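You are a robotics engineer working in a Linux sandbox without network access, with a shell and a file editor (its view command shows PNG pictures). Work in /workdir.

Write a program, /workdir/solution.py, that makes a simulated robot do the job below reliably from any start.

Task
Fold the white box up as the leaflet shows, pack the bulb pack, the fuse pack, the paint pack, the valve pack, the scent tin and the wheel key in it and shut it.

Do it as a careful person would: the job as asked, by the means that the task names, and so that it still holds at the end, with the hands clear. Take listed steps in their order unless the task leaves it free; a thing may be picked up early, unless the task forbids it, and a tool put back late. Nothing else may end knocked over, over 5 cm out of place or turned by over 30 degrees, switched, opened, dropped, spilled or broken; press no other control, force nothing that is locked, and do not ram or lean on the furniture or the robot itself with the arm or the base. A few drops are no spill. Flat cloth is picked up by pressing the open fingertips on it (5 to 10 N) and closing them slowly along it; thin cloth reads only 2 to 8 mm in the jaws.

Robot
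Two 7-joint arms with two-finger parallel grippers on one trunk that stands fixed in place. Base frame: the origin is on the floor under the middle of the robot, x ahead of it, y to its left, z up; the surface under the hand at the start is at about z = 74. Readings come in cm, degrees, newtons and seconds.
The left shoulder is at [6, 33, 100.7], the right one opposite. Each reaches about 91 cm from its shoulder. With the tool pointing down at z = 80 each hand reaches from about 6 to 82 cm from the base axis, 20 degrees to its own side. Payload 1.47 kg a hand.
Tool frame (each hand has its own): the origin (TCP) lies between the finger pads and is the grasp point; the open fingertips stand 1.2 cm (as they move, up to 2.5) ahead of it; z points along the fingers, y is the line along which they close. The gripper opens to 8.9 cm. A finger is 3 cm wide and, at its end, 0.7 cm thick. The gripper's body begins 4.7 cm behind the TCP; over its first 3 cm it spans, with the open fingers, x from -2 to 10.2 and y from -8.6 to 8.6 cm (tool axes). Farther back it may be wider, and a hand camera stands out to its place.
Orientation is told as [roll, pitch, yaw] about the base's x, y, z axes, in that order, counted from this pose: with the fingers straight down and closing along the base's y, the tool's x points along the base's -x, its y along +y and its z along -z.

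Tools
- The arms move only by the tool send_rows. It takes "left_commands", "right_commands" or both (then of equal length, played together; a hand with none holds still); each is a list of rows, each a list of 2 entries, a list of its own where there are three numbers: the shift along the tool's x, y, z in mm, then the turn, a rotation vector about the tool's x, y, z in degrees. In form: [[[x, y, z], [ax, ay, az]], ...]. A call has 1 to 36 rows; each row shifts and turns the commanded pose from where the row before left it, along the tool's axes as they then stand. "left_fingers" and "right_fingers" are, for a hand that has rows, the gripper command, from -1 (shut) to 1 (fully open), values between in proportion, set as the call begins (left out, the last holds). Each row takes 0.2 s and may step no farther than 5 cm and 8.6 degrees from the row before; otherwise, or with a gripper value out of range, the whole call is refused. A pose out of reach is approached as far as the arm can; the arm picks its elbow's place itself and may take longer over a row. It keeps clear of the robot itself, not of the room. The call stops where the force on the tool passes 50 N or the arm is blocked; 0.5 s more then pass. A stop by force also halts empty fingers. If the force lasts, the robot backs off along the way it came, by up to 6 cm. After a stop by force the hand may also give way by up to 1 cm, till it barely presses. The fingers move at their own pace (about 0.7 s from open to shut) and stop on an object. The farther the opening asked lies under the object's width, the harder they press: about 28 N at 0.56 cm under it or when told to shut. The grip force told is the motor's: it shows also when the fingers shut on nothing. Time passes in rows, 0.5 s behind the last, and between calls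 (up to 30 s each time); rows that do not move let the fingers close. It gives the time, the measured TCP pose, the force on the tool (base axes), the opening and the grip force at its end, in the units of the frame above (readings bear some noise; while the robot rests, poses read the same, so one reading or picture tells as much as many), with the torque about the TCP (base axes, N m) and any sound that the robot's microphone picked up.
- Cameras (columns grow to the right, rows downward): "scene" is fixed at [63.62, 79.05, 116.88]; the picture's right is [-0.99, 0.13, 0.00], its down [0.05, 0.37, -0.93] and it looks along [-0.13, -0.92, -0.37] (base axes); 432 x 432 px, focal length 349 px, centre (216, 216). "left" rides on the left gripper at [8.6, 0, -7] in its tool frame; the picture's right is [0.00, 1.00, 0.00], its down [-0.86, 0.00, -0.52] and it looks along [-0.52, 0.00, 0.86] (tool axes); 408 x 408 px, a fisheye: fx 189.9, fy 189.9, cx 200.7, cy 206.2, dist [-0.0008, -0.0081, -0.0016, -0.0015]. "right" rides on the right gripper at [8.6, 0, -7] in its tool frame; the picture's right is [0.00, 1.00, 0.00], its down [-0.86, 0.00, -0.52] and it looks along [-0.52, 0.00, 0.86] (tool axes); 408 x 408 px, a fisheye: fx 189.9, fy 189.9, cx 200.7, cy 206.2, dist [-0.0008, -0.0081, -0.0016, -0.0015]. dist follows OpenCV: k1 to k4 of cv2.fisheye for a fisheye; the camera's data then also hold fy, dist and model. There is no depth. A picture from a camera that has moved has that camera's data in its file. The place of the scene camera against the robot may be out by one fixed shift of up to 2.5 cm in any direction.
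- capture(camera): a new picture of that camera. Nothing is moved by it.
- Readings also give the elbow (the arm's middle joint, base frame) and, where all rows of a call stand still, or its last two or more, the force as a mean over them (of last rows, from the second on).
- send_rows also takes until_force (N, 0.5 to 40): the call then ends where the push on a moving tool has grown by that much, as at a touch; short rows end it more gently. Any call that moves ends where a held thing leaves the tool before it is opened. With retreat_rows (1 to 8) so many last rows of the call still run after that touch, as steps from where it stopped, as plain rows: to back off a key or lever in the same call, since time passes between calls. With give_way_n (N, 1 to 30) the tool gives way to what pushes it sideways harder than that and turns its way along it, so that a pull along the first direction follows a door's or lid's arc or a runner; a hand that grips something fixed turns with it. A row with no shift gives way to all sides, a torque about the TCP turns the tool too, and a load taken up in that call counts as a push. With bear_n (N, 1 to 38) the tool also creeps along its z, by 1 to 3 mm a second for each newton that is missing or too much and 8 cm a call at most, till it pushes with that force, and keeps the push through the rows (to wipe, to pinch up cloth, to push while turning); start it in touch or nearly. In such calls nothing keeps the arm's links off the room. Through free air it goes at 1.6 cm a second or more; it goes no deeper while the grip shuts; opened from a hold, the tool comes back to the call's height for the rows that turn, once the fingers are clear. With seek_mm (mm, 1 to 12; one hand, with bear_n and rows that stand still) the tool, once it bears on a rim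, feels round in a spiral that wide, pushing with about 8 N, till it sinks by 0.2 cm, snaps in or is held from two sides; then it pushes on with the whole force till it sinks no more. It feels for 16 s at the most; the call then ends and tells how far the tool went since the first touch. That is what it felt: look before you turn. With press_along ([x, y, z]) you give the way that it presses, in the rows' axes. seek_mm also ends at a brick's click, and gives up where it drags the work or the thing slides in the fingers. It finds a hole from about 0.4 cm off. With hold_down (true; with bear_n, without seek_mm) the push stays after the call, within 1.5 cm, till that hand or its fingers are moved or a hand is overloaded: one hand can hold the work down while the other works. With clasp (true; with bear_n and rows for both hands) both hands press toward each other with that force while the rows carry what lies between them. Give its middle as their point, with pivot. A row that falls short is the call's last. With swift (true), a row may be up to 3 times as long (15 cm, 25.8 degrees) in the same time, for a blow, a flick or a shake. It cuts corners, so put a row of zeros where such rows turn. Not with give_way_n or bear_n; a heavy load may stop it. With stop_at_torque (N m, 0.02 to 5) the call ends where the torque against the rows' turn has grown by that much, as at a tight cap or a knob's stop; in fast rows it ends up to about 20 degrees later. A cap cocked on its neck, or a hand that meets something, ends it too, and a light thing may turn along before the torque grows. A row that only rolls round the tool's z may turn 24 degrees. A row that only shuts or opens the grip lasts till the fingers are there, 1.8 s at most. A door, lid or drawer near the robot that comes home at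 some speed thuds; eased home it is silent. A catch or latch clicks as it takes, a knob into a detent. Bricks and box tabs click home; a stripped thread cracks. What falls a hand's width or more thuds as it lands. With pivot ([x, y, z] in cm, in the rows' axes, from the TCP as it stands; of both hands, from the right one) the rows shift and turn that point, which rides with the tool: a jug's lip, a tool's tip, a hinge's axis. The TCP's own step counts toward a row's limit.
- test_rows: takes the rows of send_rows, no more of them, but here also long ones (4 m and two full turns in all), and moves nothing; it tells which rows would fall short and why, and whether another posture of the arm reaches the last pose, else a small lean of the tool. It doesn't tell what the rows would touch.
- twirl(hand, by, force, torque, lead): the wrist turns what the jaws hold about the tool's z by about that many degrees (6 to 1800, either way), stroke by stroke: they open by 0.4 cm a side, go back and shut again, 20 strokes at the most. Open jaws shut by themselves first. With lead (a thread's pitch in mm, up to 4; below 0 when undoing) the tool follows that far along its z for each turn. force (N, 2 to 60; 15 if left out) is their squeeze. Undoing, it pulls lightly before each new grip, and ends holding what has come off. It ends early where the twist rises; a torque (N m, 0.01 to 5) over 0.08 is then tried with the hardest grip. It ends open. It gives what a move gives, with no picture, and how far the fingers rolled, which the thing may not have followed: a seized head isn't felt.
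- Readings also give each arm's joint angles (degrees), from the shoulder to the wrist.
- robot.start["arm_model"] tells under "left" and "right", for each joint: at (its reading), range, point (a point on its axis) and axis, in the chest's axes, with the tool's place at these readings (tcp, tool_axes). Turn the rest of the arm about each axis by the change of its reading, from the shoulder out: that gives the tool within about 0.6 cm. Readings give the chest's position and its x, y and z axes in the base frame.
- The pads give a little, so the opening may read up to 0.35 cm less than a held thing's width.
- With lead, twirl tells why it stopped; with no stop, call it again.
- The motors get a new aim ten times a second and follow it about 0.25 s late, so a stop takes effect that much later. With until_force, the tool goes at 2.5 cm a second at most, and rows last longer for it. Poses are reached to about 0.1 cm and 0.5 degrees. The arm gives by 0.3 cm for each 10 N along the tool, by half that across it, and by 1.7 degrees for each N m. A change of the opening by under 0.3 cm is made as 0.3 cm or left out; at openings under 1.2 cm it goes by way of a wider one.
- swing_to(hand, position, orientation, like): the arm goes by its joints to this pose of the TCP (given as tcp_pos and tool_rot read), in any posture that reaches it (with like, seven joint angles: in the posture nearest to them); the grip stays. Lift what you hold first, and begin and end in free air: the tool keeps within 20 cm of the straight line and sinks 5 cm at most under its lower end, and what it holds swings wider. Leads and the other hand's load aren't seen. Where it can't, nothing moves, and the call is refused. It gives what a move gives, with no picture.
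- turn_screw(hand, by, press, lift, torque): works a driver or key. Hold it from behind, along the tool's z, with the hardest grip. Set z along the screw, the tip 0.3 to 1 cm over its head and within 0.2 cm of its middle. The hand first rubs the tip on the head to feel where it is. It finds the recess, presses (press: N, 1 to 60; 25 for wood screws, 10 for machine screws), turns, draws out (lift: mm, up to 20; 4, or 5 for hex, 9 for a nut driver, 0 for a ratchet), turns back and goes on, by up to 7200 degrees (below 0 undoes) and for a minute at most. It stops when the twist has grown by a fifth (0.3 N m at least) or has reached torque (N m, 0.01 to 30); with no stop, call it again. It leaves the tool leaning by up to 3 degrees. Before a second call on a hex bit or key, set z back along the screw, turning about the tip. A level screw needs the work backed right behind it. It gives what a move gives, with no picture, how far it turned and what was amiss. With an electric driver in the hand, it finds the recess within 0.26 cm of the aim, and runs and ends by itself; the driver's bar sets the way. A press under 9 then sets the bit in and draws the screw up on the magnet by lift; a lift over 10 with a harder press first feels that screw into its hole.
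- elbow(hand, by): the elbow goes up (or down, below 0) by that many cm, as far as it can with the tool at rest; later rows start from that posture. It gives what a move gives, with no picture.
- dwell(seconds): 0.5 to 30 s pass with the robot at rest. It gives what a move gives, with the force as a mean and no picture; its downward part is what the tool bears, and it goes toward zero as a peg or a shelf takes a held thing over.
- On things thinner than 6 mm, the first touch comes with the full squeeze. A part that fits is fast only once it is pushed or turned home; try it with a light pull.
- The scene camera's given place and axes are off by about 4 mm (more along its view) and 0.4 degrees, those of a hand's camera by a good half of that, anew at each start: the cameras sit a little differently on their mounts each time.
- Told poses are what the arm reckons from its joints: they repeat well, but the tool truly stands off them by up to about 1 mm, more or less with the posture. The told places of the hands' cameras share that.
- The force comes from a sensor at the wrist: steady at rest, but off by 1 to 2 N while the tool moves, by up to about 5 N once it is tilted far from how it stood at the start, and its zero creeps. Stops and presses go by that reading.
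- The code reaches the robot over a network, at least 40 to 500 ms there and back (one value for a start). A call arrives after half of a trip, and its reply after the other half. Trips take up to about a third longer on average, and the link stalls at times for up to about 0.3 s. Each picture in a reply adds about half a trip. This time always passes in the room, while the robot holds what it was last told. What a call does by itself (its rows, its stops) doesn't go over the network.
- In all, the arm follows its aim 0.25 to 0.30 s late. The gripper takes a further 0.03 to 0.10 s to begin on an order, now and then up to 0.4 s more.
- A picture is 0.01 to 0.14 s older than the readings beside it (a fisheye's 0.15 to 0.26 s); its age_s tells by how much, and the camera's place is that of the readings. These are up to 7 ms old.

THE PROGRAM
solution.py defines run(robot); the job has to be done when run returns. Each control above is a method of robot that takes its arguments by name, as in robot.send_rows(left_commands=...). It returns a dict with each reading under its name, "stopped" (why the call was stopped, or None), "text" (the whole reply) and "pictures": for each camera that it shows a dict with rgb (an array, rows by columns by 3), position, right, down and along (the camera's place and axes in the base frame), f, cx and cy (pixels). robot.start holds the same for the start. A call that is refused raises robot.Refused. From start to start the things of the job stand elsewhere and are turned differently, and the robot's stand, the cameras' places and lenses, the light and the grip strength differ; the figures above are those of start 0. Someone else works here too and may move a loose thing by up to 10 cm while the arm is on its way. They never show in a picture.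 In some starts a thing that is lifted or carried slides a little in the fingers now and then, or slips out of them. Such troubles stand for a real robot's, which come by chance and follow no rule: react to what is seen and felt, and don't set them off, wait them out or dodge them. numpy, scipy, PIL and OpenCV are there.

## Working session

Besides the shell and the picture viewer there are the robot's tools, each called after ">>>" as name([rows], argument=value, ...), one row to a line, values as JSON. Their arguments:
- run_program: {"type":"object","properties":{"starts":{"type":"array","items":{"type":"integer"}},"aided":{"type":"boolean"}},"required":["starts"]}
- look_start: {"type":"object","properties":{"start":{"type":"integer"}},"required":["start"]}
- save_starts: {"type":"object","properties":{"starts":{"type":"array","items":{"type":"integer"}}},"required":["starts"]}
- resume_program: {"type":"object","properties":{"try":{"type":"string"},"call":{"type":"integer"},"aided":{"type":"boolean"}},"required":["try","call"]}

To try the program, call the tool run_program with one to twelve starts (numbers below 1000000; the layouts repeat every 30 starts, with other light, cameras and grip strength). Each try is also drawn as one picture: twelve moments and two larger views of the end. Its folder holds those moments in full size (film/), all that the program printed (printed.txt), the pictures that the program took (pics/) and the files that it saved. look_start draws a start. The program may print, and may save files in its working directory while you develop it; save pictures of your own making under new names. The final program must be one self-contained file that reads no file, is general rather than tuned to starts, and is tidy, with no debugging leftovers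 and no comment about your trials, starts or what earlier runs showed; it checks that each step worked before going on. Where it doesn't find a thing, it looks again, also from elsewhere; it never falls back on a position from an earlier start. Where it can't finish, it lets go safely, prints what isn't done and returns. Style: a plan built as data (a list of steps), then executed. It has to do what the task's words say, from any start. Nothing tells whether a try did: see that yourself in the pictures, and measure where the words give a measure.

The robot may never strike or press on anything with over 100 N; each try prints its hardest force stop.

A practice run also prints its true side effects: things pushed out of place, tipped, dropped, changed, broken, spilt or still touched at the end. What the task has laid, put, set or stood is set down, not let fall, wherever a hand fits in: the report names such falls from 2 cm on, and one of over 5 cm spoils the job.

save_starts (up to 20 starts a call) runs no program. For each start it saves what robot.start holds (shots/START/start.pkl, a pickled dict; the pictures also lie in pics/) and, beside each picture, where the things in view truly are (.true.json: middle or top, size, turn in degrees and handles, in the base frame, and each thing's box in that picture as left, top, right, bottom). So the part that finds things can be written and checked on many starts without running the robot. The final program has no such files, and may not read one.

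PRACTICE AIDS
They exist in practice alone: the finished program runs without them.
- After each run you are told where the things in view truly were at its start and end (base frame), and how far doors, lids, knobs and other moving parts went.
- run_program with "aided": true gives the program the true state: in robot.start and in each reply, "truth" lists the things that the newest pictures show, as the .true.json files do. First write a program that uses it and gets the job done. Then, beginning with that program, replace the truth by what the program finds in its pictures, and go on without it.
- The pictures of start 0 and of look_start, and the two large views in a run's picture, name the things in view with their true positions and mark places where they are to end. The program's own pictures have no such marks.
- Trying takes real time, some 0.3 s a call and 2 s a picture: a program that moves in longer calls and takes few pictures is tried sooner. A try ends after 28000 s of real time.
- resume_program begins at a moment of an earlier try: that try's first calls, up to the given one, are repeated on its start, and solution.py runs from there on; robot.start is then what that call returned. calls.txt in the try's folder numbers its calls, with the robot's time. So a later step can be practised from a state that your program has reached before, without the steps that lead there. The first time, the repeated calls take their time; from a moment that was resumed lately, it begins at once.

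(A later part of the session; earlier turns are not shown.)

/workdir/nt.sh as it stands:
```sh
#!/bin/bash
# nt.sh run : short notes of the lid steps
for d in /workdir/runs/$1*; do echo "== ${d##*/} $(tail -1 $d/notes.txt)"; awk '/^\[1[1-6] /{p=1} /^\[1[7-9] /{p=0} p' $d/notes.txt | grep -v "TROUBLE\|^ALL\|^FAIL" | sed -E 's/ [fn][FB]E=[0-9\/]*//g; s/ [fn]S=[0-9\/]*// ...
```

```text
truly, at the end (base frame, cm): white box middle [47.6, -8.1, 74.1], turned 0.0 degrees; bulb pack middle [68.7, -41.6, 75.7], turned 172.0 degrees; white box inside top [47.6, -8.0, 74.3], turned 0.0 degrees; fuse pack middle [71.2, -23.4, 75.0], turned 8.0 degrees; paint pack middle [58.6, -49.2, 75.3], turned -17.0 degrees; scent tin middle [63.5, 41.4, 75.3], turned 43.0 degrees; wheel key middle [48.5, 43.8, 75.8], turned -66.0 degrees; white box lid flap middle [47.6, 18.3, 85.3], turned to 0.8 degrees (shut 90.0, open 0.0); white box wall top middle [47.6, -16.0, 79.0], turned to 89.7 degrees (shut 90.0, open 0.0); white box lid middle [47.6, 10.8, 79.3], turned to 34.4 degrees (shut 90.0, open 0.0); white box front wall middle [47.6, -16.3, 76.6], turned to 89.4 degrees (shut 90.0, open 0.0); white box inner wall middle [47.6, -15.6, 76.6], turned to 89.4 degrees (shut 90.0, open 0.0); white box left lid wing middle [36.0, 11.0, 79.5], turned to 1.3 degrees (shut 90.0, open 0.0); white box right front ear middle [54.8, -16.0, 76.6], turned to 89.6 degrees (shut 90.0, open 0.0); white box right lid wing middle [59.1, 11.0, 79.5], turned to 1.3 degrees (shut 90.0, open 0.0); white box left side middle [37.4, -8.1, 76.6], turned to 89.2 degrees (shut 90.0, open 0.0)
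truly, parts that move: white box left lid wing turns from 90 (shut) to 0 (open) degrees: 0 at the start, 0 to 9.1 on the way, 1.3 at the end; white box left back ear turns from 90 (shut) to 0 (open) degrees: 0 at the start, -6.5 to 139.9 on the way, 80.8 at the end; white box lid flap turns from 90 (shut) to 0 (open) degrees: 0 at the start, 0 to 2.1 on the way, 0.8 at the end; white box lid turns from 90 (shut) to 0 (open) degrees: 0 at the start, -1.2 to 85.9 on the way, 34.4 at the end; white box back wall turns from 90 (shut) to 0 (open) degrees: -0 at the start, -0 to 28.8 on the way, 4.1 at the end; white box inner wall turns from 90 (shut) to 0 (open) degrees: 0 at the start, 0 to 109.1 on the way, 89.4 at the end; white box left front ear turns from 90 (shut) to 0 (open) degrees: -0 at the start, -6.5 to 137.4 on the way, 89.6 at the end; white box wall top turns from 90 (shut) to 0 (open) degrees: -0 at the start, -0 to 98.4 on the way, 89.7 at the end
FAILED at 11 raise the back wall t=871 troubles 1

start 127: the program ran to its end; ended at 1449 s after 622 calls; force stops 0; side effects: none; picture: runs/087_start127/film.png
truly, at the start (base frame, cm): white box middle [57.3, -21.2, 74.1], turned 0.0 degrees; bulb pack middle [42.4, -41.3, 75.7], turned -30.0 degrees; white box inside top [57.3, -21.0, 74.3], turned 0.0 degrees; fuse pack middle [70.6, -40.9, 75.0], turned 107.0 degrees; paint pack middle [81.1, -46.1, 75.3], turned -165.0 degrees; valve pack middle [69.5, 29.3, 75.1], turned -23.0 degrees; scent tin middle [51.7, 23.0, 75.3], turned 63.0 degrees; wheel key middle [42.0, 18.7, 75.8], turned 20.0 degrees; white box wall top middle [57.3, -34.5, 74.1], turned to -0.0 degrees (shut 90.0, open 0.0); white box inner wall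 middle [57.3, -37.2, 74.1], turned to -0.0 degrees (shut 90.0, open 0.0); white box front wall middle [57.3, -31.8, 74.1], turned to -0.0 degrees (shut 90.0, open 0.0); white box left front ear middle [44.7, -31.9, 74.1], turned to -0.0 degrees (shut 90.0, open 0.0); white box right front ear middle [69.8, -32.0, 74.1], turned to -0.0 degrees (shut 90.0, open 0.0); white box left side middle [44.7, -21.2, 74.1], turned to 0.0 degrees (shut 90.0, open 0.0); white box left lid wing middle [45.7, -0.3, 74.1], turned to 0.0 degrees (shut 90.0, open 0.0); white box right side middle [69.8, -21.2, 74.1], turned to 0.0 degrees (shut 90.0, open 0.0)
truly, at the end (base frame, cm): white box inside top [47.9, -8.7, 74.3], turned -1.0 degrees; white box wall top middle [47.8, -16.7, 79.0], turned to 88.6 degrees (shut 90.0, open 0.0); white box front wall middle [47.8, -17.0, 76.6], turned to 89.4 degrees (shut 90.0, open 0.0); white box inner wall middle [47.8, -16.3, 76.6], turned to 90.6 degrees (shut 90.0, open 0.0); white box lid flap middle [47.8, -15.9, 76.3], turned to 87.7 degrees (shut 90.0, open 0.0); white box lid middle [47.9, -8.3, 78.6], turned to 92.5 degrees (shut 90.0, open 0.0); white box left side middle [37.7, -8.7, 76.6], turned to 89.4 degrees (shut 90.0, open 0.0); white box right lid wing middle [57.5, -8.7, 76.8], turned to 92.5 degrees (shut 90.0, open 0.0); white box right side middle [58.1, -8.9, 76.6], turned to 89.4 degrees (shut 90.0, open 0.0); white box back wall middle [48.0, -0.7, 76.6], turned to 90.0 degrees (shut 90.0, open 0.0)
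truly, parts that move: white box wall top turns from 90 (shut) to 0 (open) degrees: -0 at the start, -0 to 99.2 on the way, 88.6 at the end; white box inner wall turns from 90 (shut) to 0 (open) degrees: -0 at the start, -0 to 109.2 on the way, 90.6 at the end; white box front wall turns from 90 (shut) to 0 (open) degrees: -0 at the start, -0 to 90.6 on the way, 89.4 at the end; white box left front ear turns from 90 (shut) to 0 (open) degrees: -0 at the start, -7.7 to 138.5 on the way, 89.6 at the end; white box right front ear turns from 90 (shut) to 0 (open) degrees: -0 at the start, -10.4 to 138.7 on the way, 89.6 at the end; white box left side turns from 90 (shut) to 0 (open) degrees: 0 at the start, 0 to 138.2 on the way, 89.4 at the end; white box left lid wing turns from 90 (shut) to 0 (open) degrees: 0 at the start, 0 to 149.9 on the way, 89.5 at the end; white box right side turns from 90 (shut) to 0 (open) degrees: 0 at the start, 0 to 139.5 on the way, 89.4 at the end
ALL DONE t=1449 troubles 4

start 128: the program ran to its end; ended at 1186 s after 520 calls; force stops 0; side effects: none; picture: runs/087_start128/film.png
truly, at the start (base frame, cm): white box middle [58.1, -1.5, 74.1], turned 2.0 degrees; bulb pack middle [64.9, -37.2, 75.7], turned 72.0 degrees; white box inside top [58.1, -1.3, 74.3], turned 2.0 degrees; fuse pack middle [79.7, -39.0, 75.0], turned 17.0 degrees; paint pack middle [74.9, -28.5, 75.3], turned 149.0 degrees; valve pack middle [82.7, 43.5, 75.1], turned 165.0 degrees; scent tin middle [59.6, 41.0, 75.3], turned -165.0 degrees; wheel key middle [53.2, 46.5, 75.8], turned 174.0 degrees; white box left lid wing middle [45.7, 18.9, 74.1], turned to 0.0 degrees (shut 90.0, open 0.0); white box left back ear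 middle [45.1, 8.5, 74.1], turned to 0.0 degrees (shut 90.0, open 0.0); white box lid middle [57.2, 19.1, 74.1], turned to 0.0 degrees (shut 90.0, open 0.0); white box back wall middle [57.7, 9.1, 74.1], turned to -0.0 degrees (shut 90.0, open 0.0); white box left side middle [45.5, -2.0, 74.1], turned to 0.0 degrees (shut 90.0, open 0.0); white box lid flap middle [56.8, 28.7, 74.1], turned to 0.0 degrees (shut 90.0, open 0.0); white box right lid wing middle [68.8, 19.9, 74.1], turned to 0.0 degrees (shut 90.0, open 0.0); white box right back ear middle [70.2, 9.5, 74.1], turned to 0.0 degrees (shut 90.0, open 0.0)
truly, at the end (base frame, cm): white box inside top [57.7, -8.8, 74.3], turned 0.0 degrees; white box wall top middle [57.7, -16.8, 79.0], turned to 88.7 degrees (shut 90.0, open 0.0); white box front wall middle [57.7, -17.2, 76.6], turned to 89.4 degrees (shut 90.0, open 0.0); white box inner wall middle [57.7, -16.4, 76.6], turned to 90.5 degrees (shut 90.0, open 0.0); white box left side middle [47.5, -9.0, 76.6], turned to 89.7 degrees (shut 90.0, open 0.0); white box lid flap middle [57.7, -16.0, 76.3], turned to 84.7 degrees (shut 90.0, open 0.0); white box lid middle [57.7, -8.3, 78.6], turned to 94.9 degrees (shut 90.0, open 0.0); white box back wall middle [57.7, -0.7, 76.6], turned to 87.5 degrees (shut 90.0, open 0.0); white box right lid wing middle [67.3, -8.5, 76.8], turned to 92.9 degrees (shut 90.0, open 0.0); white box right side middle [67.9, -9.0, 76.6], turned to 89.7 degrees (shut 90.0, open 0.0)
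truly, parts that move: white box left lid wing turns from 90 (shut) to 0 (open) degrees: 0 at the start, 0 to 149.4 on the way, 89.1 at the end; white box left back ear turns from 90 (shut) to 0 (open) degrees: 0 at the start, -6.9 to 143.5 on the way, 89.5 at the end; white box lid turns from 90 (shut) to 0 (open) degrees: 0 at the start, -1.4 to 94.9 on the way, 94.9 at the end; white box back wall turns from 90 (shut) to 0 (open) degrees: -0 at the start, -0.9 to 90.5 on the way, 87.5 at the end; white box left side turns from 90 (shut) to 0 (open) degrees: 0 at the start, 0 to 137.8 on the way, 89.7 at the end; white box lid flap turns from 90 (shut) to 0 (open) degrees: 0 at the start, -0.5 to 105.7 on the way, 84.7 at the end; white box right lid wing turns from 90 (shut) to 0 (open) degrees: 0 at the start, 0 to 156 on the way, 92.9 at the end; white box right back ear turns from 90 (shut) to 0 (open) degrees: 0 at the start, -9.2 to 140 on the way, 89.4 at the end
ALL DONE t=1186 troubles 0

start 129: the program ran to its end; ended at 1294 s after 584 calls; force stops 0; side effects: none; picture: runs/087_start129/film.png
truly, at the start (base frame, cm): white box middle [61.4, 8.6, 74.1], turned -11.0 degrees; bulb pack middle [63.4, -23.0, 75.7], turned -13.0 degrees; white box inside top [61.4, 8.8, 74.3], turned -11.0 degrees; fuse pack middle [50.6, -13.8, 75.0], turned -40.0 degrees; paint pack middle [50.8, -31.6, 75.3], turned 141.0 degrees; valve pack middle [46.2, 34.3, 75.1], turned -74.0 degrees; scent tin middle [69.0, 52.9, 75.3], turned -2.0 degrees; wheel key middle [54.8, 41.0, 75.8], turned 72.0 degrees; white box left front ear middle [47.0, 0.4, 74.1], turned to -0.0 degrees (shut 90.0, open 0.0); white box inner wall middle [58.4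, -7.1, 74.1], turned to 0.0 degrees (shut 90.0, open 0.0); white box wall top middle [58.9, -4.5, 74.1], turned to -0.0 degrees (shut 90.0, open 0.0); white box front wall middle [59.4, -1.8, 74.1], turned to -0.0 degrees (shut 90.0, open 0.0); white box left back ear middle [51.0, 21.3, 74.1], turned to 0.0 degrees (shut 90.0, open 0.0); white box left side middle [49.0, 10.9, 74.1], turned to 0.0 degrees (shut 90.0, open 0.0); white box left lid wing middle [53.9, 31.3, 74.1], turned to 0.0 degrees (shut 90.0, open 0.0); white box right front ear middle [71.7, -4.3, 74.1], turned to -0.0 degrees (shut 90.0, open 0.0)
truly, at the end (base frame, cm): white box inside top [52.7, -8.9, 74.3], turned 0.0 degrees; white box wall top middle [52.6, -16.9, 79.0], turned to 89.0 degrees (shut 90.0, open 0.0); white box front wall middle [52.6, -17.2, 76.6], turned to 89.4 degrees (shut 90.0, open 0.0); white box inner wall middle [52.6, -16.5, 76.6], turned to 90.2 degrees (shut 90.0, open 0.0); white box lid flap middle [52.6, -16.1, 76.4], turned to 85.0 degrees (shut 90.0, open 0.0); white box lid middle [52.7, -8.3, 78.6], turned to 94.7 degrees (shut 90.0, open 0.0); white box left side middle [42.5, -9.0, 76.6], turned to 89.6 degrees (shut 90.0, open 0.0); white box right lid wing middle [62.3, -8.6, 76.8], turned to 93.1 degrees (shut 90.0, open 0.0); white box right side middle [62.8, -9.1, 76.6], turned to 89.6 degrees (shut 90.0, open 0.0); white box back wall middle [52.7, -0.8, 76.6], turned to 87.6 degrees (shut 90.0, open 0.0)
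truly, parts that move: white box left front ear turns from 90 (shut) to 0 (open) degrees: -0 at the start, -6.8 to 139.2 on the way, 89.6 at the end; white box inner wall turns from 90 (shut) to 0 (open) degrees: 0 at the start, 0 to 109.1 on the way, 90.2 at the end; white box wall top turns from 90 (shut) to 0 (open) degrees: -0 at the start, -0 to 98.4 on the way, 89 at the end; white box front wall turns from 90 (shut) to 0 (open) degrees: -0 at the start, -0 to 90.6 on the way, 89.4 at the end; white box left back ear turns from 90 (shut) to 0 (open) degrees: 0 at the start, -6.8 to 141.7 on the way, 89.4 at the end; white box left side turns from 90 (shut) to 0 (open) degrees: 0 at the start, 0 to 137.8 on the way, 89.6 at the end; white box left lid wing turns from 90 (shut) to 0 (open) degrees: 0 at the start, 0 to 150.1 on the way, 89.6 at the end; white box right front ear turns from 90 (shut) to 0 (open) degrees: -0 at the start, -11.4 to 138.1 on the way, 89.6 at the end
ALL DONE t=1294 troubles 0

start 130: the program ran to its end; ended at 1163 s after 500 calls; force stops 0; side effects: none; picture: runs/087_start130/film.png
truly, at the start (base frame, cm): white box middle [56.3, -14.6, 74.1], turned -23.0 degrees; bulb pack middle [69.7, -34.7, 75.7], turned -73.0 degrees; white box inside top [56.4, -14.5, 74.3], turned -23.0 degrees; fuse pack middle [51.4, -41.6, 75.0], turned 131.0 degrees; paint pack middle [69.7, -43.1, 75.3], turned -24.0 degrees; valve pack middle [53.5, 29.3, 75.1], turned -110.0 degrees; scent tin middle [62.0, 37.1, 75.3], turned -103.0 degrees; wheel key middle [69.1, 36.2, 75.8], turned -168.0 degrees; white box front wall middle [52.1, -24.4, 74.1], turned to -0.0 degrees (shut 90.0, open 0.0); white box wall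 top middle [51.0, -26.9, 74.1], turned to -0.0 degrees (shut 90.0, open 0.0); white box inner wall middle [50.0, -29.3, 74.1], turned to -0.0 degrees (shut 90.0, open 0.0); white box left front ear middle [40.5, -19.5, 74.1], turned to -0.0 degrees (shut 90.0, open 0.0); white box left side middle [44.8, -9.7, 74.1], turned to 0.0 degrees (shut 90.0, open 0.0); white box right front ear middle [63.6, -29.5, 74.1], turned to -0.0 degrees (shut 90.0, open 0.0); white box left lid wing middle [54.0, 9.2, 74.1], turned to 0.0 degrees (shut 90.0, open 0.0); white box right side middle [67.8, -19.6, 74.1], turned to 0.0 degrees (shut 90.0, open 0.0)
truly, at the end (base frame, cm): white box inside top [47.8, -8.8, 74.3], turned 0.0 degrees; white box wall top middle [47.8, -16.8, 79.0], turned to 88.3 degrees (shut 90.0, open 0.0); white box front wall middle [47.8, -17.2, 76.6], turned to 89.4 degrees (shut 90.0, open 0.0); white box inner wall middle [47.8, -16.5, 76.6], turned to 90.9 degrees (shut 90.0, open 0.0); white box lid flap middle [47.8, -16.0, 76.3], turned to 84.8 degrees (shut 90.0, open 0.0); white box lid middle [47.8, -8.3, 78.6], turned to 94.9 degrees (shut 90.0, open 0.0); white box left side middle [37.7, -8.9, 76.6], turned to 89.7 degrees (shut 90.0, open 0.0); white box right lid wing middle [57.4, -8.6, 76.8], turned to 94.0 degrees (shut 90.0, open 0.0); white box right side middle [58.0, -9.0, 76.6], turned to 89.7 degrees (shut 90.0, open 0.0); white box back wall middle [47.9, -0.7, 76.6], turned to 87.6 degrees (shut 90.0, open 0.0)
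truly, parts that move: white box front wall turns from 90 (shut) to 0 (open) degrees: -0 at the start, -0 to 90.6 on the way, 89.4 at the end; white box wall top turns from 90 (shut) to 0 (open) degrees: -0 at the start, -0 to 98.5 on the way, 88.3 at the end; white box inner wall turns from 90 (shut) to 0 (open) degrees: -0 at the start, -0 to 108.9 on the way, 90.9 at the end; white box left front ear turns from 90 (shut) to 0 (open) degrees: -0 at the start, -9 to 138.8 on the way, 89.6 at the end; white box left side turns from 90 (shut) to 0 (open) degrees: 0 at the start, 0 to 138.8 on the way, 89.7 at the end; white box right front ear turns from 90 (shut) to 0 (open) degrees: -0 at the start, -10.8 to 139.1 on the way, 89.6 at the end; white box left lid wing turns from 90 (shut) to 0 (open) degrees: 0 at the start, 0 to 150.5 on the way, 89.9 at the end; white box right side turns from 90 (shut) to 0 (open) degrees: 0 at the start, 0 to 139.7 on the way, 89.7 at the end
ALL DONE t=1163 troubles 0

start 131: the program ran to its end; ended at 1320 s after 596 calls; force stops 0; side effects: none; picture: runs/087_start131/film.png
truly, at the start (base frame, cm): white box middle [60.2, -0.9, 74.1], turned 6.0 degrees; bulb pack middle [51.4, -27.2, 75.7], turned 108.0 degrees; white box inside top [60.1, -0.7, 74.3], turned 6.0 degrees; fuse pack middle [63.1, -29.7, 75.0], turned 114.0 degrees; paint pack middle [60.0, -39.5, 75.3], turned -68.0 degrees; valve pack middle [80.9, 16.1, 75.1], turned -5.0 degrees; scent tin middle [55.6, 43.9, 75.3], turned 16.0 degrees; wheel key middle [62.5, 33.3, 75.8], turned 139.0 degrees; white box left front ear middle [48.8, -12.9, 74.1], turned to -0.0 degrees (shut 90.0, open 0.0); white box left lid wing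 middle [46.4, 18.7, 74.1], turned to 0.0 degrees (shut 90.0, open 0.0); white box left back ear middle [46.6, 8.2, 74.1], turned to 0.0 degrees (shut 90.0, open 0.0); white box lid middle [58.0, 19.6, 74.1], turned to 0.0 degrees (shut 90.0, open 0.0); white box left side middle [47.7, -2.2, 74.1], turned to 0.0 degrees (shut 90.0, open 0.0); white box back wall middle [59.0, 9.6, 74.1], turned to -0.0 degrees (shut 90.0, open 0.0); white box inner wall middle [61.9, -16.8, 74.1], turned to -0.0 degrees (shut 90.0, open 0.0); white box wall top middle [61.6, -14.1, 74.1], turned to -0.0 degrees (shut 90.0, open 0.0)
truly, at the end (base frame, cm): white box inside top [52.9, -9.2, 74.3], turned 0.0 degrees; white box wall top middle [52.9, -17.2, 79.0], turned to 89.2 degrees (shut 90.0, open 0.0); white box front wall middle [52.9, -17.5, 76.6], turned to 89.4 degrees (shut 90.0, open 0.0); white box inner wall middle [52.9, -16.8, 76.6], turned to 90.0 degrees (shut 90.0, open 0.0); white box lid flap middle [52.9, -16.4, 76.4], turned to 85.1 degrees (shut 90.0, open 0.0); white box lid middle [52.9, -8.6, 78.6], turned to 94.6 degrees (shut 90.0, open 0.0); white box left lid wing middle [43.2, -8.9, 76.8], turned to 89.9 degrees (shut 90.0, open 0.0); white box left side middle [42.7, -9.3, 76.6], turned to 89.6 degrees (shut 90.0, open 0.0); white box right lid wing middle [62.5, -8.9, 76.8], turned to 92.4 degrees (shut 90.0, open 0.0); white box right side middle [63.1, -9.4, 76.6], turned to 89.6 degrees (shut 90.0, open 0.0); white box back wall middle [52.9, -1.1, 76.6], turned to 87.6 degrees (shut 90.0, open 0.0)
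truly, parts that move: white box left front ear turns from 90 (shut) to 0 (open) degrees: -0 at the start, -7.4 to 137.9 on the way, 89.6 at the end; white box left lid wing turns from 90 (shut) to 0 (open) degrees: 0 at the start, 0 to 150.4 on the way, 89.9 at the end; white box left back ear turns from 90 (shut) to 0 (open) degrees: 0 at the start, -7.4 to 142.2 on the way, 89.4 at the end; white box lid turns from 90 (shut) to 0 (open) degrees: 0 at the start, 0 to 94.6 on the way, 94.6 at the end; white box left side turns from 90 (shut) to 0 (open) degrees: 0 at the start, 0 to 138.1 on the way, 89.6 at the end; white box back wall turns from 90 (shut) to 0 (open) degrees: -0 at the start, -1.3 to 90.5 on the way, 87.6 at the end; white box inner wall turns from 90 (shut) to 0 (open) degrees: -0 at the start, -0 to 109.2 on the way, 90 at the end; white box wall top turns from 90 (shut) to 0 (open) degrees: -0 at the start, -0 to 98.4 on the way, 89.2 at the end
ALL DONE t=1320 troubles 2

start 132: the program ran to its end; ended at 1364 s after 553 calls; force stops 0; side effects: none; picture: runs/087_start132/film.png
truly, at the start (base frame, cm): white box middle [54.6, -20.2, 74.1], turned -1.0 degrees; bulb pack middle [68.9, -48.5, 75.7], turned 161.0 degrees; white box inside top [54.6, -20.0, 74.3], turned -1.0 degrees; fuse pack middle [39.7, -35.8, 75.0], turned -21.0 degrees; paint pack middle [50.3, -49.8, 75.3], turned -133.0 degrees; valve pack middle [57.1, 32.7, 75.1], turned -6.0 degrees; scent tin middle [47.6, 25.5, 75.3], turned -92.0 degrees; wheel key middle [73.0, 25.9, 75.8], turned 160.0 degrees; white box lid flap middle [55.2, 10.0, 74.1], turned to 0.0 degrees (shut 90.0, open 0.0); white box left lid wing middle [43.5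, 1.0, 74.1], turned to 0.0 degrees (shut 90.0, open 0.0); white box lid middle [55.0, 0.4, 74.1], turned to 0.0 degrees (shut 90.0, open 0.0); white box left back ear middle [42.3, -9.4, 74.1], turned to 0.0 degrees (shut 90.0, open 0.0); white box left front ear middle [41.9, -30.7, 74.1], turned to -0.0 degrees (shut 90.0, open 0.0); white box left side middle [42.1, -20.0, 74.1], turned to 0.0 degrees (shut 90.0, open 0.0); white box back wall middle [54.8, -9.6, 74.1], turned to -0.0 degrees (shut 90.0, open 0.0); white box right lid wing middle [66.6, 0.5, 74.1], turned to 0.0 degrees (shut 90.0, open 0.0)
truly, at the end (base frame, cm): white box inside top [47.7, -8.7, 74.3], turned 0.0 degrees; white box wall top middle [47.7, -16.8, 79.0], turned to 88.7 degrees (shut 90.0, open 0.0); white box front wall middle [47.7, -17.1, 76.6], turned to 89.4 degrees (shut 90.0, open 0.0); white box inner wall middle [47.7, -16.4, 76.6], turned to 90.5 degrees (shut 90.0, open 0.0); white box lid flap middle [47.7, -15.9, 76.4], turned to 84.9 degrees (shut 90.0, open 0.0); white box lid middle [47.7, -8.2, 78.6], turned to 94.7 degrees (shut 90.0, open 0.0); white box left side middle [37.5, -8.9, 76.6], turned to 89.6 degrees (shut 90.0, open 0.0); white box right lid wing middle [57.3, -8.4, 76.8], turned to 92.8 degrees (shut 90.0, open 0.0); white box right side middle [57.9, -8.9, 76.6], turned to 89.6 degrees (shut 90.0, open 0.0); white box back wall middle [47.7, -0.7, 76.6], turned to 87.5 degrees (shut 90.0, open 0.0)
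truly, parts that move: white box lid flap turns from 90 (shut) to 0 (open) degrees: 0 at the start, 0 to 103 on the way, 84.9 at the end; white box left lid wing turns from 90 (shut) to 0 (open) degrees: 0 at the start, 0 to 149.9 on the way, 89.5 at the end; white box lid turns from 90 (shut) to 0 (open) degrees: 0 at the start, -1.4 to 94.7 on the way, 94.7 at the end; white box left back ear turns from 90 (shut) to 0 (open) degrees: 0 at the start, -10.4 to 143.1 on the way, 89.5 at the end; white box left front ear turns from 90 (shut) to 0 (open) degrees: -0 at the start, -10.5 to 138.7 on the way, 89.6 at the end; white box left side turns from 90 (shut) to 0 (open) degrees: 0 at the start, 0 to 139.5 on the way, 89.6 at the end; white box back wall turns from 90 (shut) to 0 (open) degrees: -0 at the start, -0.1 to 90.5 on the way, 87.5 at the end; white box right lid wing turns from 90 (shut) to 0 (open) degrees: 0 at the start, 0 to 155.8 on the way, 92.8 at the end
ALL DONE t=1364 troubles 1

start 133: the program ran to its end; ended at 1252 s after 550 calls; force stops 0; side effects: none; picture: runs/087_start133/film.png
truly, at the start (base frame, cm): white box middle [55.5, 11.2, 74.1], turned 176.0 degrees; bulb pack middle [71.2, -18.9, 75.7], turned 177.0 degrees; white box inside top [55.5, 11.0, 74.3], turned 176.0 degrees; fuse pack middle [83.4, -21.2, 75.0], turned -175.0 degrees; paint pack middle [48.2, -31.2, 75.3], turned -44.0 degrees; valve pack middle [58.7, 35.9, 75.1], turned -88.0 degrees; scent tin middle [72.0, 50.0, 75.3], turned 171.0 degrees; wheel key middle [67.6, 43.7, 75.8], turned 179.0 degrees; white box inner wall middle [56.6, 27.2, 74.1], turned to 0.0 degrees (shut 90.0, open 0.0); white box wall top middle [56.4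, 24.5, 74.1], turned to -0.0 degrees (shut 90.0, open 0.0); white box right front ear middle [43.7, 22.8, 74.1], turned to -0.0 degrees (shut 90.0, open 0.0); white box front wall middle [56.2, 21.8, 74.1], turned to -0.0 degrees (shut 90.0, open 0.0); white box right side middle [42.9, 12.1, 74.1], turned to 0.0 degrees (shut 90.0, open 0.0); white box left front ear middle [68.7, 21.1, 74.1], turned to -0.0 degrees (shut 90.0, open 0.0); white box left side middle [68.0, 10.3, 74.1], turned to 0.0 degrees (shut 90.0, open 0.0); white box right back ear middle [42.2, 1.6, 74.1], turned to 0.0 degrees (shut 90.0, open 0.0)
truly, at the end (base frame, cm): white box inside top [47.7, 8.9, 74.3], turned 180.0 degrees; white box wall top middle [47.7, 16.9, 79.0], turned to 88.5 degrees (shut 90.0, open 0.0); white box front wall middle [47.7, 17.2, 76.6], turned to 89.4 degrees (shut 90.0, open 0.0); white box inner wall middle [47.7, 16.5, 76.6], turned to 90.7 degrees (shut 90.0, open 0.0); white box lid flap middle [47.7, 16.1, 76.5], turned to 85.2 degrees (shut 90.0, open 0.0); white box lid middle [47.7, 8.3, 78.7], turned to 94.4 degrees (shut 90.0, open 0.0); white box right side middle [37.5, 9.1, 76.6], turned to 89.5 degrees (shut 90.0, open 0.0); white box left lid wing middle [57.4, 8.6, 76.8], turned to 91.5 degrees (shut 90.0, open 0.0); white box left side middle [57.9, 9.1, 76.6], turned to 89.5 degrees (shut 90.0, open 0.0); white box back wall middle [47.7, 0.8, 76.6], turned to 87.5 degrees (shut 90.0, open 0.0)
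truly, parts that move: white box inner wall turns from 90 (shut) to 0 (open) degrees: 0 at the start, 0 to 109 on the way, 90.7 at the end; white box wall top turns from 90 (shut) to 0 (open) degrees: -0 at the start, -0 to 98.6 on the way, 88.5 at the end; white box right front ear turns from 90 (shut) to 0 (open) degrees: -0 at the start, -7.2 to 139.9 on the way, 89.6 at the end; white box front wall turns from 90 (shut) to 0 (open) degrees: -0 at the start, -0 to 90.6 on the way, 89.4 at the end; white box right side turns from 90 (shut) to 0 (open) degrees: 0 at the start, 0 to 138 on the way, 89.5 at the end; white box left front ear turns from 90 (shut) to 0 (open) degrees: -0 at the start, -13.1 to 137.6 on the way, 89.6 at the end; white box left side turns from 90 (shut) to 0 (open) degrees: 0 at the start, 0 to 140.8 on the way, 89.5 at the end; white box right back ear turns from 90 (shut) to 0 (open) degrees: 0 at the start, -7.2 to 141.8 on the way, 89.5 at the end
ALL DONE t=1252 troubles 0

start 134: the program ran to its end; ended at 1129 s after 504 calls; force stops 0; side effects: none; picture: runs/087_start134/film.png
truly, at the start (base frame, cm): white box middle [50.1, 5.3, 74.1], turned 178.0 degrees; bulb pack middle [66.3, -34.0, 75.7], turned -81.0 degrees; white box inside top [50.1, 5.1, 74.3], turned 178.0 degrees; fuse pack middle [52.0, -43.1, 75.0], turned -97.0 degrees; paint pack middle [40.9, -45.3, 75.3], turned 106.0 degrees; valve pack middle [43.5, 29.8, 75.1], turned -173.0 degrees; scent tin middle [57.1, 46.4, 75.3], turned 168.0 degrees; wheel key middle [37.7, 37.2, 75.8], turned -81.0 degrees; white box right lid wing middle [38.0, -15.3, 74.1], turned to 0.0 degrees (shut 90.0, open 0.0); white box lid middle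 [49.5, -15.4, 74.1], turned to 0.0 degrees (shut 90.0, open 0.0); white box wall top middle [50.5, 18.6, 74.1], turned to -0.0 degrees (shut 90.0, open 0.0); white box inner wall middle [50.6, 21.3, 74.1], turned to 0.0 degrees (shut 90.0, open 0.0); white box front wall middle [50.4, 15.8, 74.1], turned to -0.0 degrees (shut 90.0, open 0.0); white box right front ear middle [37.9, 16.4, 74.1], turned to -0.0 degrees (shut 90.0, open 0.0); white box lid flap middle [49.2, -25.0, 74.1], turned to 0.0 degrees (shut 90.0, open 0.0); white box back wall middle [49.8, -5.3, 74.1], turned to -0.0 degrees (shut 90.0, open 0.0)
truly, at the end (base frame, cm): white box middle [42.9, 9.2, 74.1], turned -179.0 degrees; white box inside top [42.9, 9.0, 74.3], turned -179.0 degrees; white box wall top middle [42.8, 17.0, 79.0], turned to 88.4 degrees (shut 90.0, open 0.0); white box front wall middle [42.8, 17.3, 76.6], turned to 89.4 degrees (shut 90.0, open 0.0); white box inner wall middle [42.8, 16.6, 76.6], turned to 90.8 degrees (shut 90.0, open 0.0); white box lid flap middle [42.8, 16.2, 76.4], turned to 84.9 degrees (shut 90.0, open 0.0); white box lid middle [42.9, 8.5, 78.7], turned to 94.7 degrees (shut 90.0, open 0.0); white box left lid wing middle [52.6, 8.8, 76.8], turned to 92.0 degrees (shut 90.0, open 0.0); white box left side middle [53.1, 9.3, 76.6], turned to 89.6 degrees (shut 90.0, open 0.0); white box right side middle [32.7, 9.1, 76.6], turned to 89.6 degrees (shut 90.0, open 0.0); white box back wall middle [43.0, 0.9, 76.6], turned to 87.5 degrees (shut 90.0, open 0.0); leaflet middle [82.0, 7.0, 87.3], turned -81.0 degrees
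truly, parts that move: white box right lid wing turns from 90 (shut) to 0 (open) degrees: 0 at the start, 0 to 150.3 on the way, 89.8 at the end; white box lid turns from 90 (shut) to 0 (open) degrees: 0 at the start, -1.4 to 94.7 on the way, 94.7 at the end; white box wall top turns from 90 (shut) to 0 (open) degrees: -0 at the start, -0 to 98.5 on the way, 88.4 at the end; white box inner wall turns from 90 (shut) to 0 (open) degrees: 0 at the start, 0 to 109.2 on the way, 90.8 at the end; white box front wall turns from 90 (shut) to 0 (open) degrees: -0 at the start, -0 to 90.6 on the way, 89.4 at the end; white box right front ear turns from 90 (shut) to 0 (open) degrees: -0 at the start, -7.1 to 135.2 on the way, 89.6 at the end; white box lid flap turns from 90 (shut) to 0 (open) degrees: 0 at the start, 0 to 102.6 on the way, 84.9 at the end; white box back wall turns from 90 (shut) to 0 (open) degrees: -0 at the start, -0 to 90.5 on the way, 87.5 at the end
ALL DONE t=1129 troubles 0
```

```bash
cd /workdir && ./nt.sh 087_start126; grep TROUBLE runs/087*/notes.txt | sed 's/runs.087_start//; s/.notes.txt://' | cut -c1-100; grep -h "start the back wall\|raise the back wall" runs/087*/notes.txt | sed -E 's/ [fn][FB]E=[0-9\/]*//g; s/ [fn][SW]=[0-9\/]*//g; s/ ERR.*tilt0//; s/ c[0-9]* t[0-9]*//; s/\(.*\)//; s/ the back wall//' | tr '\n' ';' | cut -c1-2000; echo; grep -h "fold the flap" runs/087*/notes.txt | grep -o "FL=[0-9/]*" | tr '\n' ' '; grep -h confirm runs/087*/notes.txt | grep -o "ag0.[0-4][0-9]" | tr '\n' ' '
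```

```text
== 087_start126 FAILED at 11 raise the back wall
[11 c307] start the back wall ag0.59 (6.4 -8.0 450.2) BW=28
   confirm c314 ag0.50 d[-0.    0.16] -1.4  [-0.06 19.35  5.1 ]
[11 c330] raise the back wall ag0.56 (6.4 -8.1 450.3) BW=29/5 LID=0/33
   confirm c337 ag0.36 d[0.04 0.15] -1.0  [-0.01 18.98  5.2 ]
[11 c351] raise the back wall ag0.56 (6.4 -8.1 450.2) 
   confirm c358 ag0.35 d[0.03 0.19] -0.8  [ 0.04 18.88  5.3 ]
[11 c374] raise the back wall ag0.54 (6.4 -8.1 450.1) 
   confirm c381 ag0.34 d[0.04 0.12] -0.6  [ 0.07 18.92  5.3 ]
[11 c394] raise the back wall ag0.56 (6.3 -8.1 450.1) 
  TROUBLE at 381: the box seems to have been moved
123  TROUBLE at 472: a thing slipped out of the fingers
126  TROUBLE at 381: the box seems to have been moved
127  TROUBLE at 46: a thing slipped out of the fingers
127  TROUBLE at 64: the wheel key is not in the grip
127  TROUBLE at 78: the wheel key is not where it was
127  TROUBLE at 525: a thing slipped out of the fingers
131  TROUBLE at 488: a thing slipped out of the fingers
131  TROUBLE at 512: a thing slipped out of the fingers
132  TROUBLE at 15: the fingers met something at the fuse pack
[11] start ag0.55  BW=23/24;[11] raise ag0.57  BW=41;[16] raise ag0.61  BW=42;[11] start ag0.55  BW=23/23;[11] raise ag0.60  BW=40;[16] raise ag0.61  BW=42;[11] start ag0.64  BW=23/23;[11] raise ag0.64  BW=40;[16] raise ag0.63  BW=42;[11] start ag0.59  BW=28;[11] raise ag0.56  BW=29/5 LID=0/33;[11] raise ag0.56  ;[11] raise ag0.54  ;[11] raise ag0.56  ;FAILED at 11 raise;[11] start ag0.64  BW=23/24;[11] raise ag0.65  BW=40;[16] raise ag0.67  BW=43;[11] start ag0.59  BW=23/23;[11] raise ag0.60  BW=41;[16] raise ag0.66  BW=42;[11] start ag0.62  BW=23/23;[11] raise ag0.65  BW=40;[16] raise ag0.68  BW=42;[11] start ag0.60  BW=23/24;[11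] raise ag0.62  BW=40;[16] raise ag0.62  BW=42;[11] start ag0.62  BW=24/22;[11] raise ag0.62  BW=42;[16] raise ag0.64  BW=44;[11] start ag0.64  BW=24/24;[11] raise ag0.64  BW=41;[16] raise ag0.64  BW=43;[11] start ag0.81  BW=23/23;[11] raise ag0.82  BW=41/41;[16] raise ag0.77  BW=43;[11] start ag0.73  BW=23;[11] raise ag0.75  BW=41/41;[16] raise ag0.73  BW=43;

FL=54/55 FL=57/58 FL=58/58 FL=58/58 FL=58/58 FL=57/58 FL=56/56 FL=49/58 FL=57/57 FL=53/55 FL=54/56 ag0.39 ag0.45 ag0.44 ag0.36 ag0.35 ag0.34 ag0.44 ag0.38 ag0.42 ag0.44 ag0.42 ag0.44 ag0.45 ag0.45 
```

View /workdir/runs/087_start126/film.png

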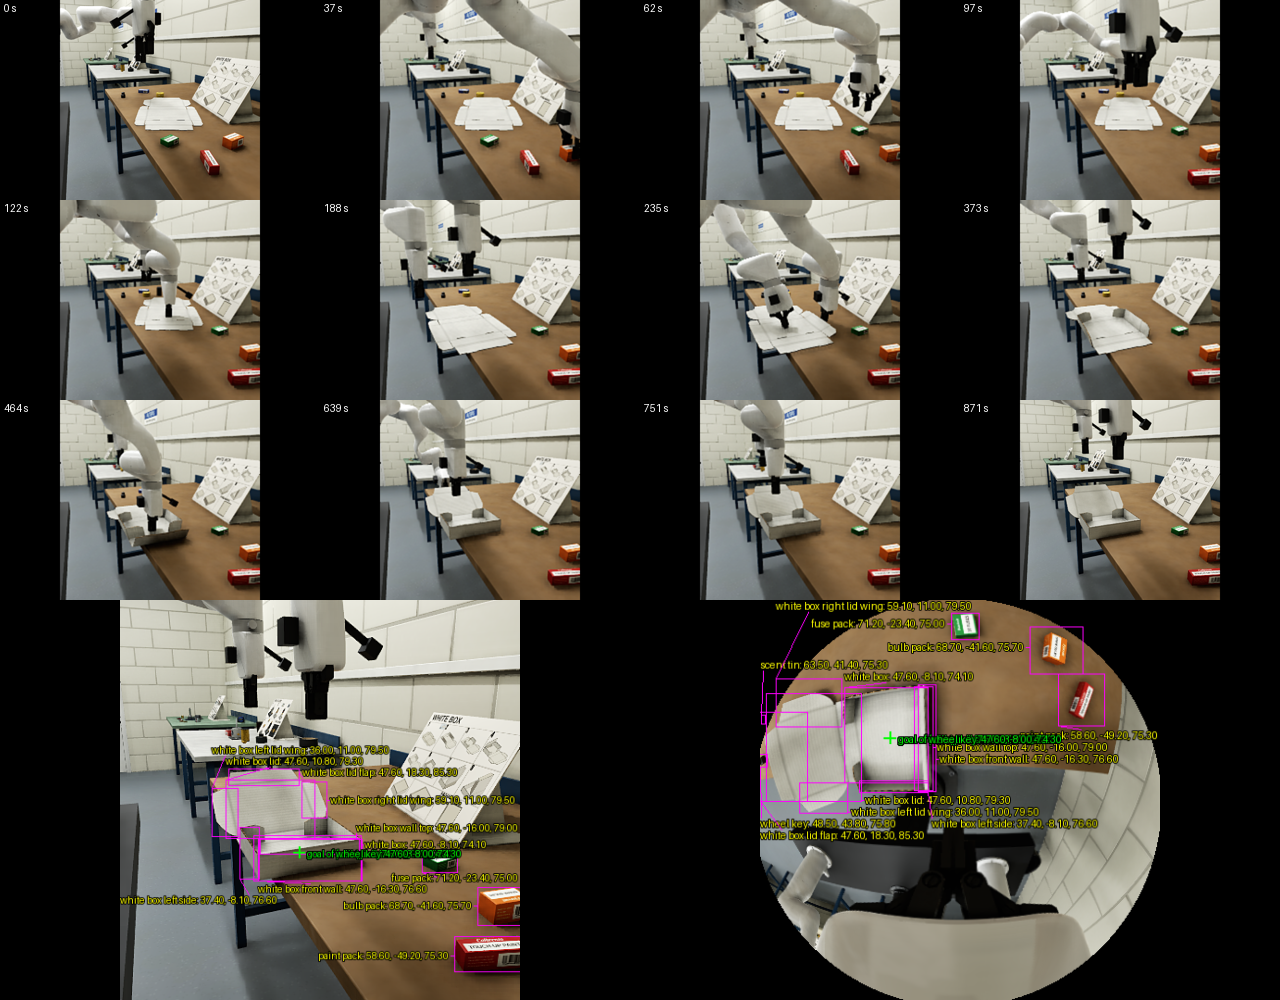

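```bash
cd /workdir && wc -l src/*.py && cat build.py && cat tmp/ed.py && cat nt.sh lg.sh && ls runs 2>/dev/null | tail -5; ls
```

```text
   75 src/a_geometry.py
  130 src/b_box.py
  197 src/c_vision.py
  148 src/d_things.py
  186 src/e_rig.py
  170 src/f_look.py
  405 src/g_fold.py
  272 src/h_pack.py
  152 src/i_plan.py
 1735 total
"""python build.py [final | stop=N | run=DIR step=N]"""
import sys,glob,pickle,base64
A=dict(a.split('=') if '=' in a else (a,1) for a in sys.argv[1:])
s=''.join(open(f).read() for f in sorted(glob.glob('/workdir/src/*.py')))
if 'final' not in A:
    R=None
    if 'run' in A:
        d=glob.glob('/workdir/runs/'+A['run']+'*')[0]; st=pickle.load(open(d+'/dev.pkl','rb'))['states'][int(A['step'])]
        if 'call' in A:
            l=[l for l in pickle.load(open(d+'/dev.pkl','rb'))['looks'] if l['call']==int(A['call'])][0]; st.update(box=l['after'],call=l['call'])
        R=base64.b64encode(pickle.dumps(st)).decode(); print('resume',d.split('/')[-1],'call',st['call'])
    s+=open('/workdir/dev_tail.py').read()+f"\nRESUME={R!r}\nSTOP={A.get('stop')}\n"
    if 'extra' in A: s+=open(A['extra']).read()
open('/workdir/solution.py','w').write(s); exec(s,{'__name__':'x'})
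import re
def sub(f,a,b,n=1):
    f='/workdir/'+f; s=open(f).read(); assert s.count(a)>=1,(f,a); assert n==0 or s.count(a)==n,(f,a,s.count(a)); open(f,'w').write(s.replace(a,b))
def between(f,a,b,new):
    f='/workdir/'+f; s=open(f).read(); i=s.index(a); j=s.index(b,i) if b else len(s); open(f,'w').write(s[:i]+new+s[j:])
A,B,C,D,E,F,G,H,I=['src/'+n+'.py' for n in 'a_geometry b_box c_vision d_things e_rig f_look g_fold h_pack i_plan'.split()]
#!/bin/bash
# nt.sh run : short notes of the lid steps
for d in /workdir/runs/$1*; do echo "== ${d##*/} $(tail -1 $d/notes.txt)"; awk '/^\[1[1-6] /{p=1} /^\[1[7-9] /{p=0} p' $d/notes.txt | grep -v "TROUBLE\|^ALL\|^FAIL" | sed -E 's/ [fn][FB]E=[0-9\/]*//g; s/ [fn]S=[0-9\/]*//g; s/ [FI]W=[0-9\/]*//g; s/ WT=[0-9\/]*//; s/ tilt [0-9]* lid at/ /; s/ yaw.*//; s/ t[0-9]*\]/]/; s/ ERR\[ ?-?0\.[0-3][0-9]? +-?0\.[0-3][0-9]? *\] -?0\.[0-9]//; s/ tilt0//' | cut -c1-110 | grep -v "confirm c[0-9]* ag0.\(5[5-9]\|[6-9]\)"; grep TROUBLE $d/notes.txt | cut -c1-90; done
#!/bin/bash
# lg.sh run from to [j]
awk -v a=$2 -v b=$3 '($1+0>=a && $1+0<=b)' /workdir/runs/$1*/log.txt | if [ -z "$4" ]; then sed 's/ ## .*//'; else cat; fi | sed 's/stopped in row \([0-9]*\)[^:]*: the force on the tool changed.*got/touch\1/; s/; the commanded pose is now the measured one//' | cut -c1-${W:-230}
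087_start130
087_start131
087_start132
087_start133
087_start134
build.py
camlib.py
dev.py
dev_collect.py
dev_tail.py
e1.py
e2.py
e3.py
e4.py
e5.py
e6.py
f1.py
f2.py
f3.py
f4.py
f5.py
f6.py
f7.py
jl.sh
l1.sh
layouts.pkl
layouts.py
lg.sh
lib.py
lk.py
mont.py
nt.sh
pics
pv.py
runs
shots
sm.py
solution.py
src
start0
steps.py
t.py
tmp
vt.py
```

```bash
cd /workdir && cat src/i_plan.py
```

```text
# ---------------------------------------------------------------- the plan

Step = namedtuple('Step', 'what act observe done needs tries', defaults=[(), TRIES])


def folding(what, act, folds, needs=(), close=None, **settings):
    """A step that is done when the cameras see each named fold at its angle or more."""
    return Step(what, partial(act, **settings), partial(look, folds=folds, close=close),
                lambda job, attempt: job.box.folded(folds, slack=max(0, 2 * attempt - 2)), needs)


def packing():
    """A step for each thing; each needs those before it to be still in their places."""
    steps = []
    for name in KINDS:
        steps.append(Step(f'pack the {name}', partial(pack, name=name), partial(take_stock, name=name),
                          partial(stowed, name=name), [*steps, PULL, FIND], tries=7))
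    return steps


def stowed(job, attempt, name):
    return name in job.packed or name + ' left' in job.marks


def marked(mark):
    return lambda job, attempt: mark in job.marks


def restock(job):
    if not surveyed(job):
        survey(job)


def starting(name, **settings):
    """A step that opens a far crease a little. That is too little to be seen; the fold that follows shows it."""
    return Step(f'start the {name}', partial(start_far_panel, name=name, **settings), look,
                lambda job, attempt: name + ' started' in job.marks or job.box.folds[name] > 55, [ALIGN])


def look_at_front(job):
    """The front wall stays upright only when the inner wall is wedged behind it."""
    job.box = job.box.moved(folds={'inner wall': 0})
    shots = look(job, {'front wall': 0})
    if job.box.folds['front wall'] > 80:
        job.box = fit_box(shots, job.box.moved(folds=ROLLED), reaches=(4, 2, 2))


def look_at_lid(job):
    """From above, the open box has much the same edges as the shut one; but it shows what is in it."""
    shots = look(job, {'lid': SHUT})
    if sum(job.find_boxed(shots, name) is not None for name in KINDS) > 2 or agreement(shots, job.box) < 0.6:
        job.box = read_folds(shots, job.box, READ_TOGETHER['lid'], steepest=70)


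SHUT = 86
FIND = Step('find the box and the things', survey, lambda job: None, surveyed)
ALIGN = Step("lay the blank along the table's edge", align, look, aligned, tries=8)
STAND = Step('stand the box on its base', drag, look, upright)
PULL = Step('pull the box onto the table', partial(drag, inward=INWARD), look, on_the_table)
START_SIDE = starting('far side', clamp='fore', lifter='rear', v=(-1, 3), width=WALL, reach=14.95, top=50)
ROLL_FRONT = Step('roll the front wall over the ears', roll_front_wall, look_at_front,
                  lambda job, attempt: 'pinched' in job.marks and job.box.folds['inner wall'] > 80)
START_WING = starting('far wing', clamp='rear', lifter='fore', v=(22, 20), width=TUCK, reach=13.6, top=54)
START_BACK = folding('start the back wall', start_back_wall, {'back wall': 13}, [ALIGN])
RAISE_BACK = folding('raise the back wall', raise_back_wall, {'back wall': 38}, [STAND, START_BACK])
PACKING = packing()
PLAN = [
    FIND,
    Step('make room for the folding', make_room, restock, room_made, tries=8),
    Step('true up the cameras', calibrate, lambda job: None, marked('calibrated'), [ALIGN]),
    folding('fold the far side up', fold_far_panel, {'far side': 70}, [START_SIDE], name='far side', holder='rear',
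            pin=(-1, 1, tool(60, 120, 20), 25), v=0, width=WALL, top=140, limit=10, seconds=20),
    folding('fold the near side up', fold_near_panel, {'near side': 70}, [ALIGN], name='near side',
            pin=(2, -1, tool(0, -70, 20), 25), v=2, width=WALL, top=140, limit=10, seconds=20),
    folding('turn the back ears in', fold_ears, {'far back ear': 70, 'near back ear': 70},
            close=EAR, which='back', least=70, top=145, seconds=5),
    folding('turn the front ears in', fold_ears, {'far front ear': 62, 'near front ear': 62},
            close=-EAR, which='front', least=62, top=140, seconds=2),
    folding('crease the top of the front wall', crease_wall_top, {'wall top': 42}, [ALIGN]),
    folding('raise the front wall', raise_front_wall, {'front wall': 35}, [ALIGN]),
    ROLL_FRONT,
    Step('lock the front wall', lock_front_wall, look, marked('locked'), [ROLL_FRONT]),
    RAISE_BACK,
    folding('fold the flap in', fold_flap, {'flap': 40}, [STAND]),
    folding('fold the far wing in', fold_far_panel, {'far wing': 84}, [START_WING], name='far wing', holder='fore',
            pin=(-1, 21, tool(-60, -120, 20), 28), v=21.5, width=TUCK, top=153, limit=16, seconds=12),
    folding('fold the near wing in', fold_near_panel, {'near wing': 84}, [ALIGN], name='near wing',
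            pin=(1, 19.5, tool(0, -80, 25), 28), v=21.5, width=TUCK, top=153, limit=16, seconds=12),
    PULL,
    RAISE_BACK,
    *PACKING,
    Step('shut the lid', shut_lid, look_at_lid, lambda job, attempt: job.box.folded({'lid': SHUT}),
         [*PACKING, PULL, RAISE_BACK]),
]


def recover(job):
    """After a mishap: take what is held back as far as it goes, set it down and bring both hands clear."""
    rig, hand = job.rig, job.held
    if hand:
        (origin, _), *way = rig.trail[hand]
        with suppress(Trouble):
            carry(job, *way[::-1])
        if job.held:
            set_down(job, raised(rig.aim[hand], origin[2] - rig.aim[hand][0][2]), anyhow=True)
    for hand in sorted(SIGN, key=rig.pressing):
        rig.back_out(hand, job.clear_height())


def withdraw(job):
    for hand in SIGN:
        with suppress(Trouble):
            job.rig.rest(hand)


def goes_through(job, step, stage, *arguments):
    """Run one stage of a step, and recover if it meets with trouble."""
    job.rig.trail.update({hand: [] for hand in SIGN if hand != job.held})
    try:
        stage(job, *arguments)
        return True
    except Trouble as trouble:
        print(f'While trying to {step.what}: {trouble}.')
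    with suppress(Trouble):
        recover(job)
    return False


def carry_out(job, step):
    """Do a step till it is seen to be done. Returns whether it is."""
    for attempt in range(step.tries):
        if step.done(job, attempt):
            return True
        if not all(carry_out(job, needed) for needed in step.needs):
            return False
        goes_through(job, step, step.act, attempt)
        if not any(goes_through(job, step, step.observe) for _ in range(2)):
            return False
    return step.done(job, step.tries)


def run(robot):
    job, steps = Job(robot), list(PLAN)
    withdraw(job)
    while steps and carry_out(job, steps[0]):
        del steps[0]
    withdraw(job)
    undone = '; '.join(step.what for step in steps)
    print(f'Not done: {undone}.' if undone else 'The box is folded, packed and shut.')
```

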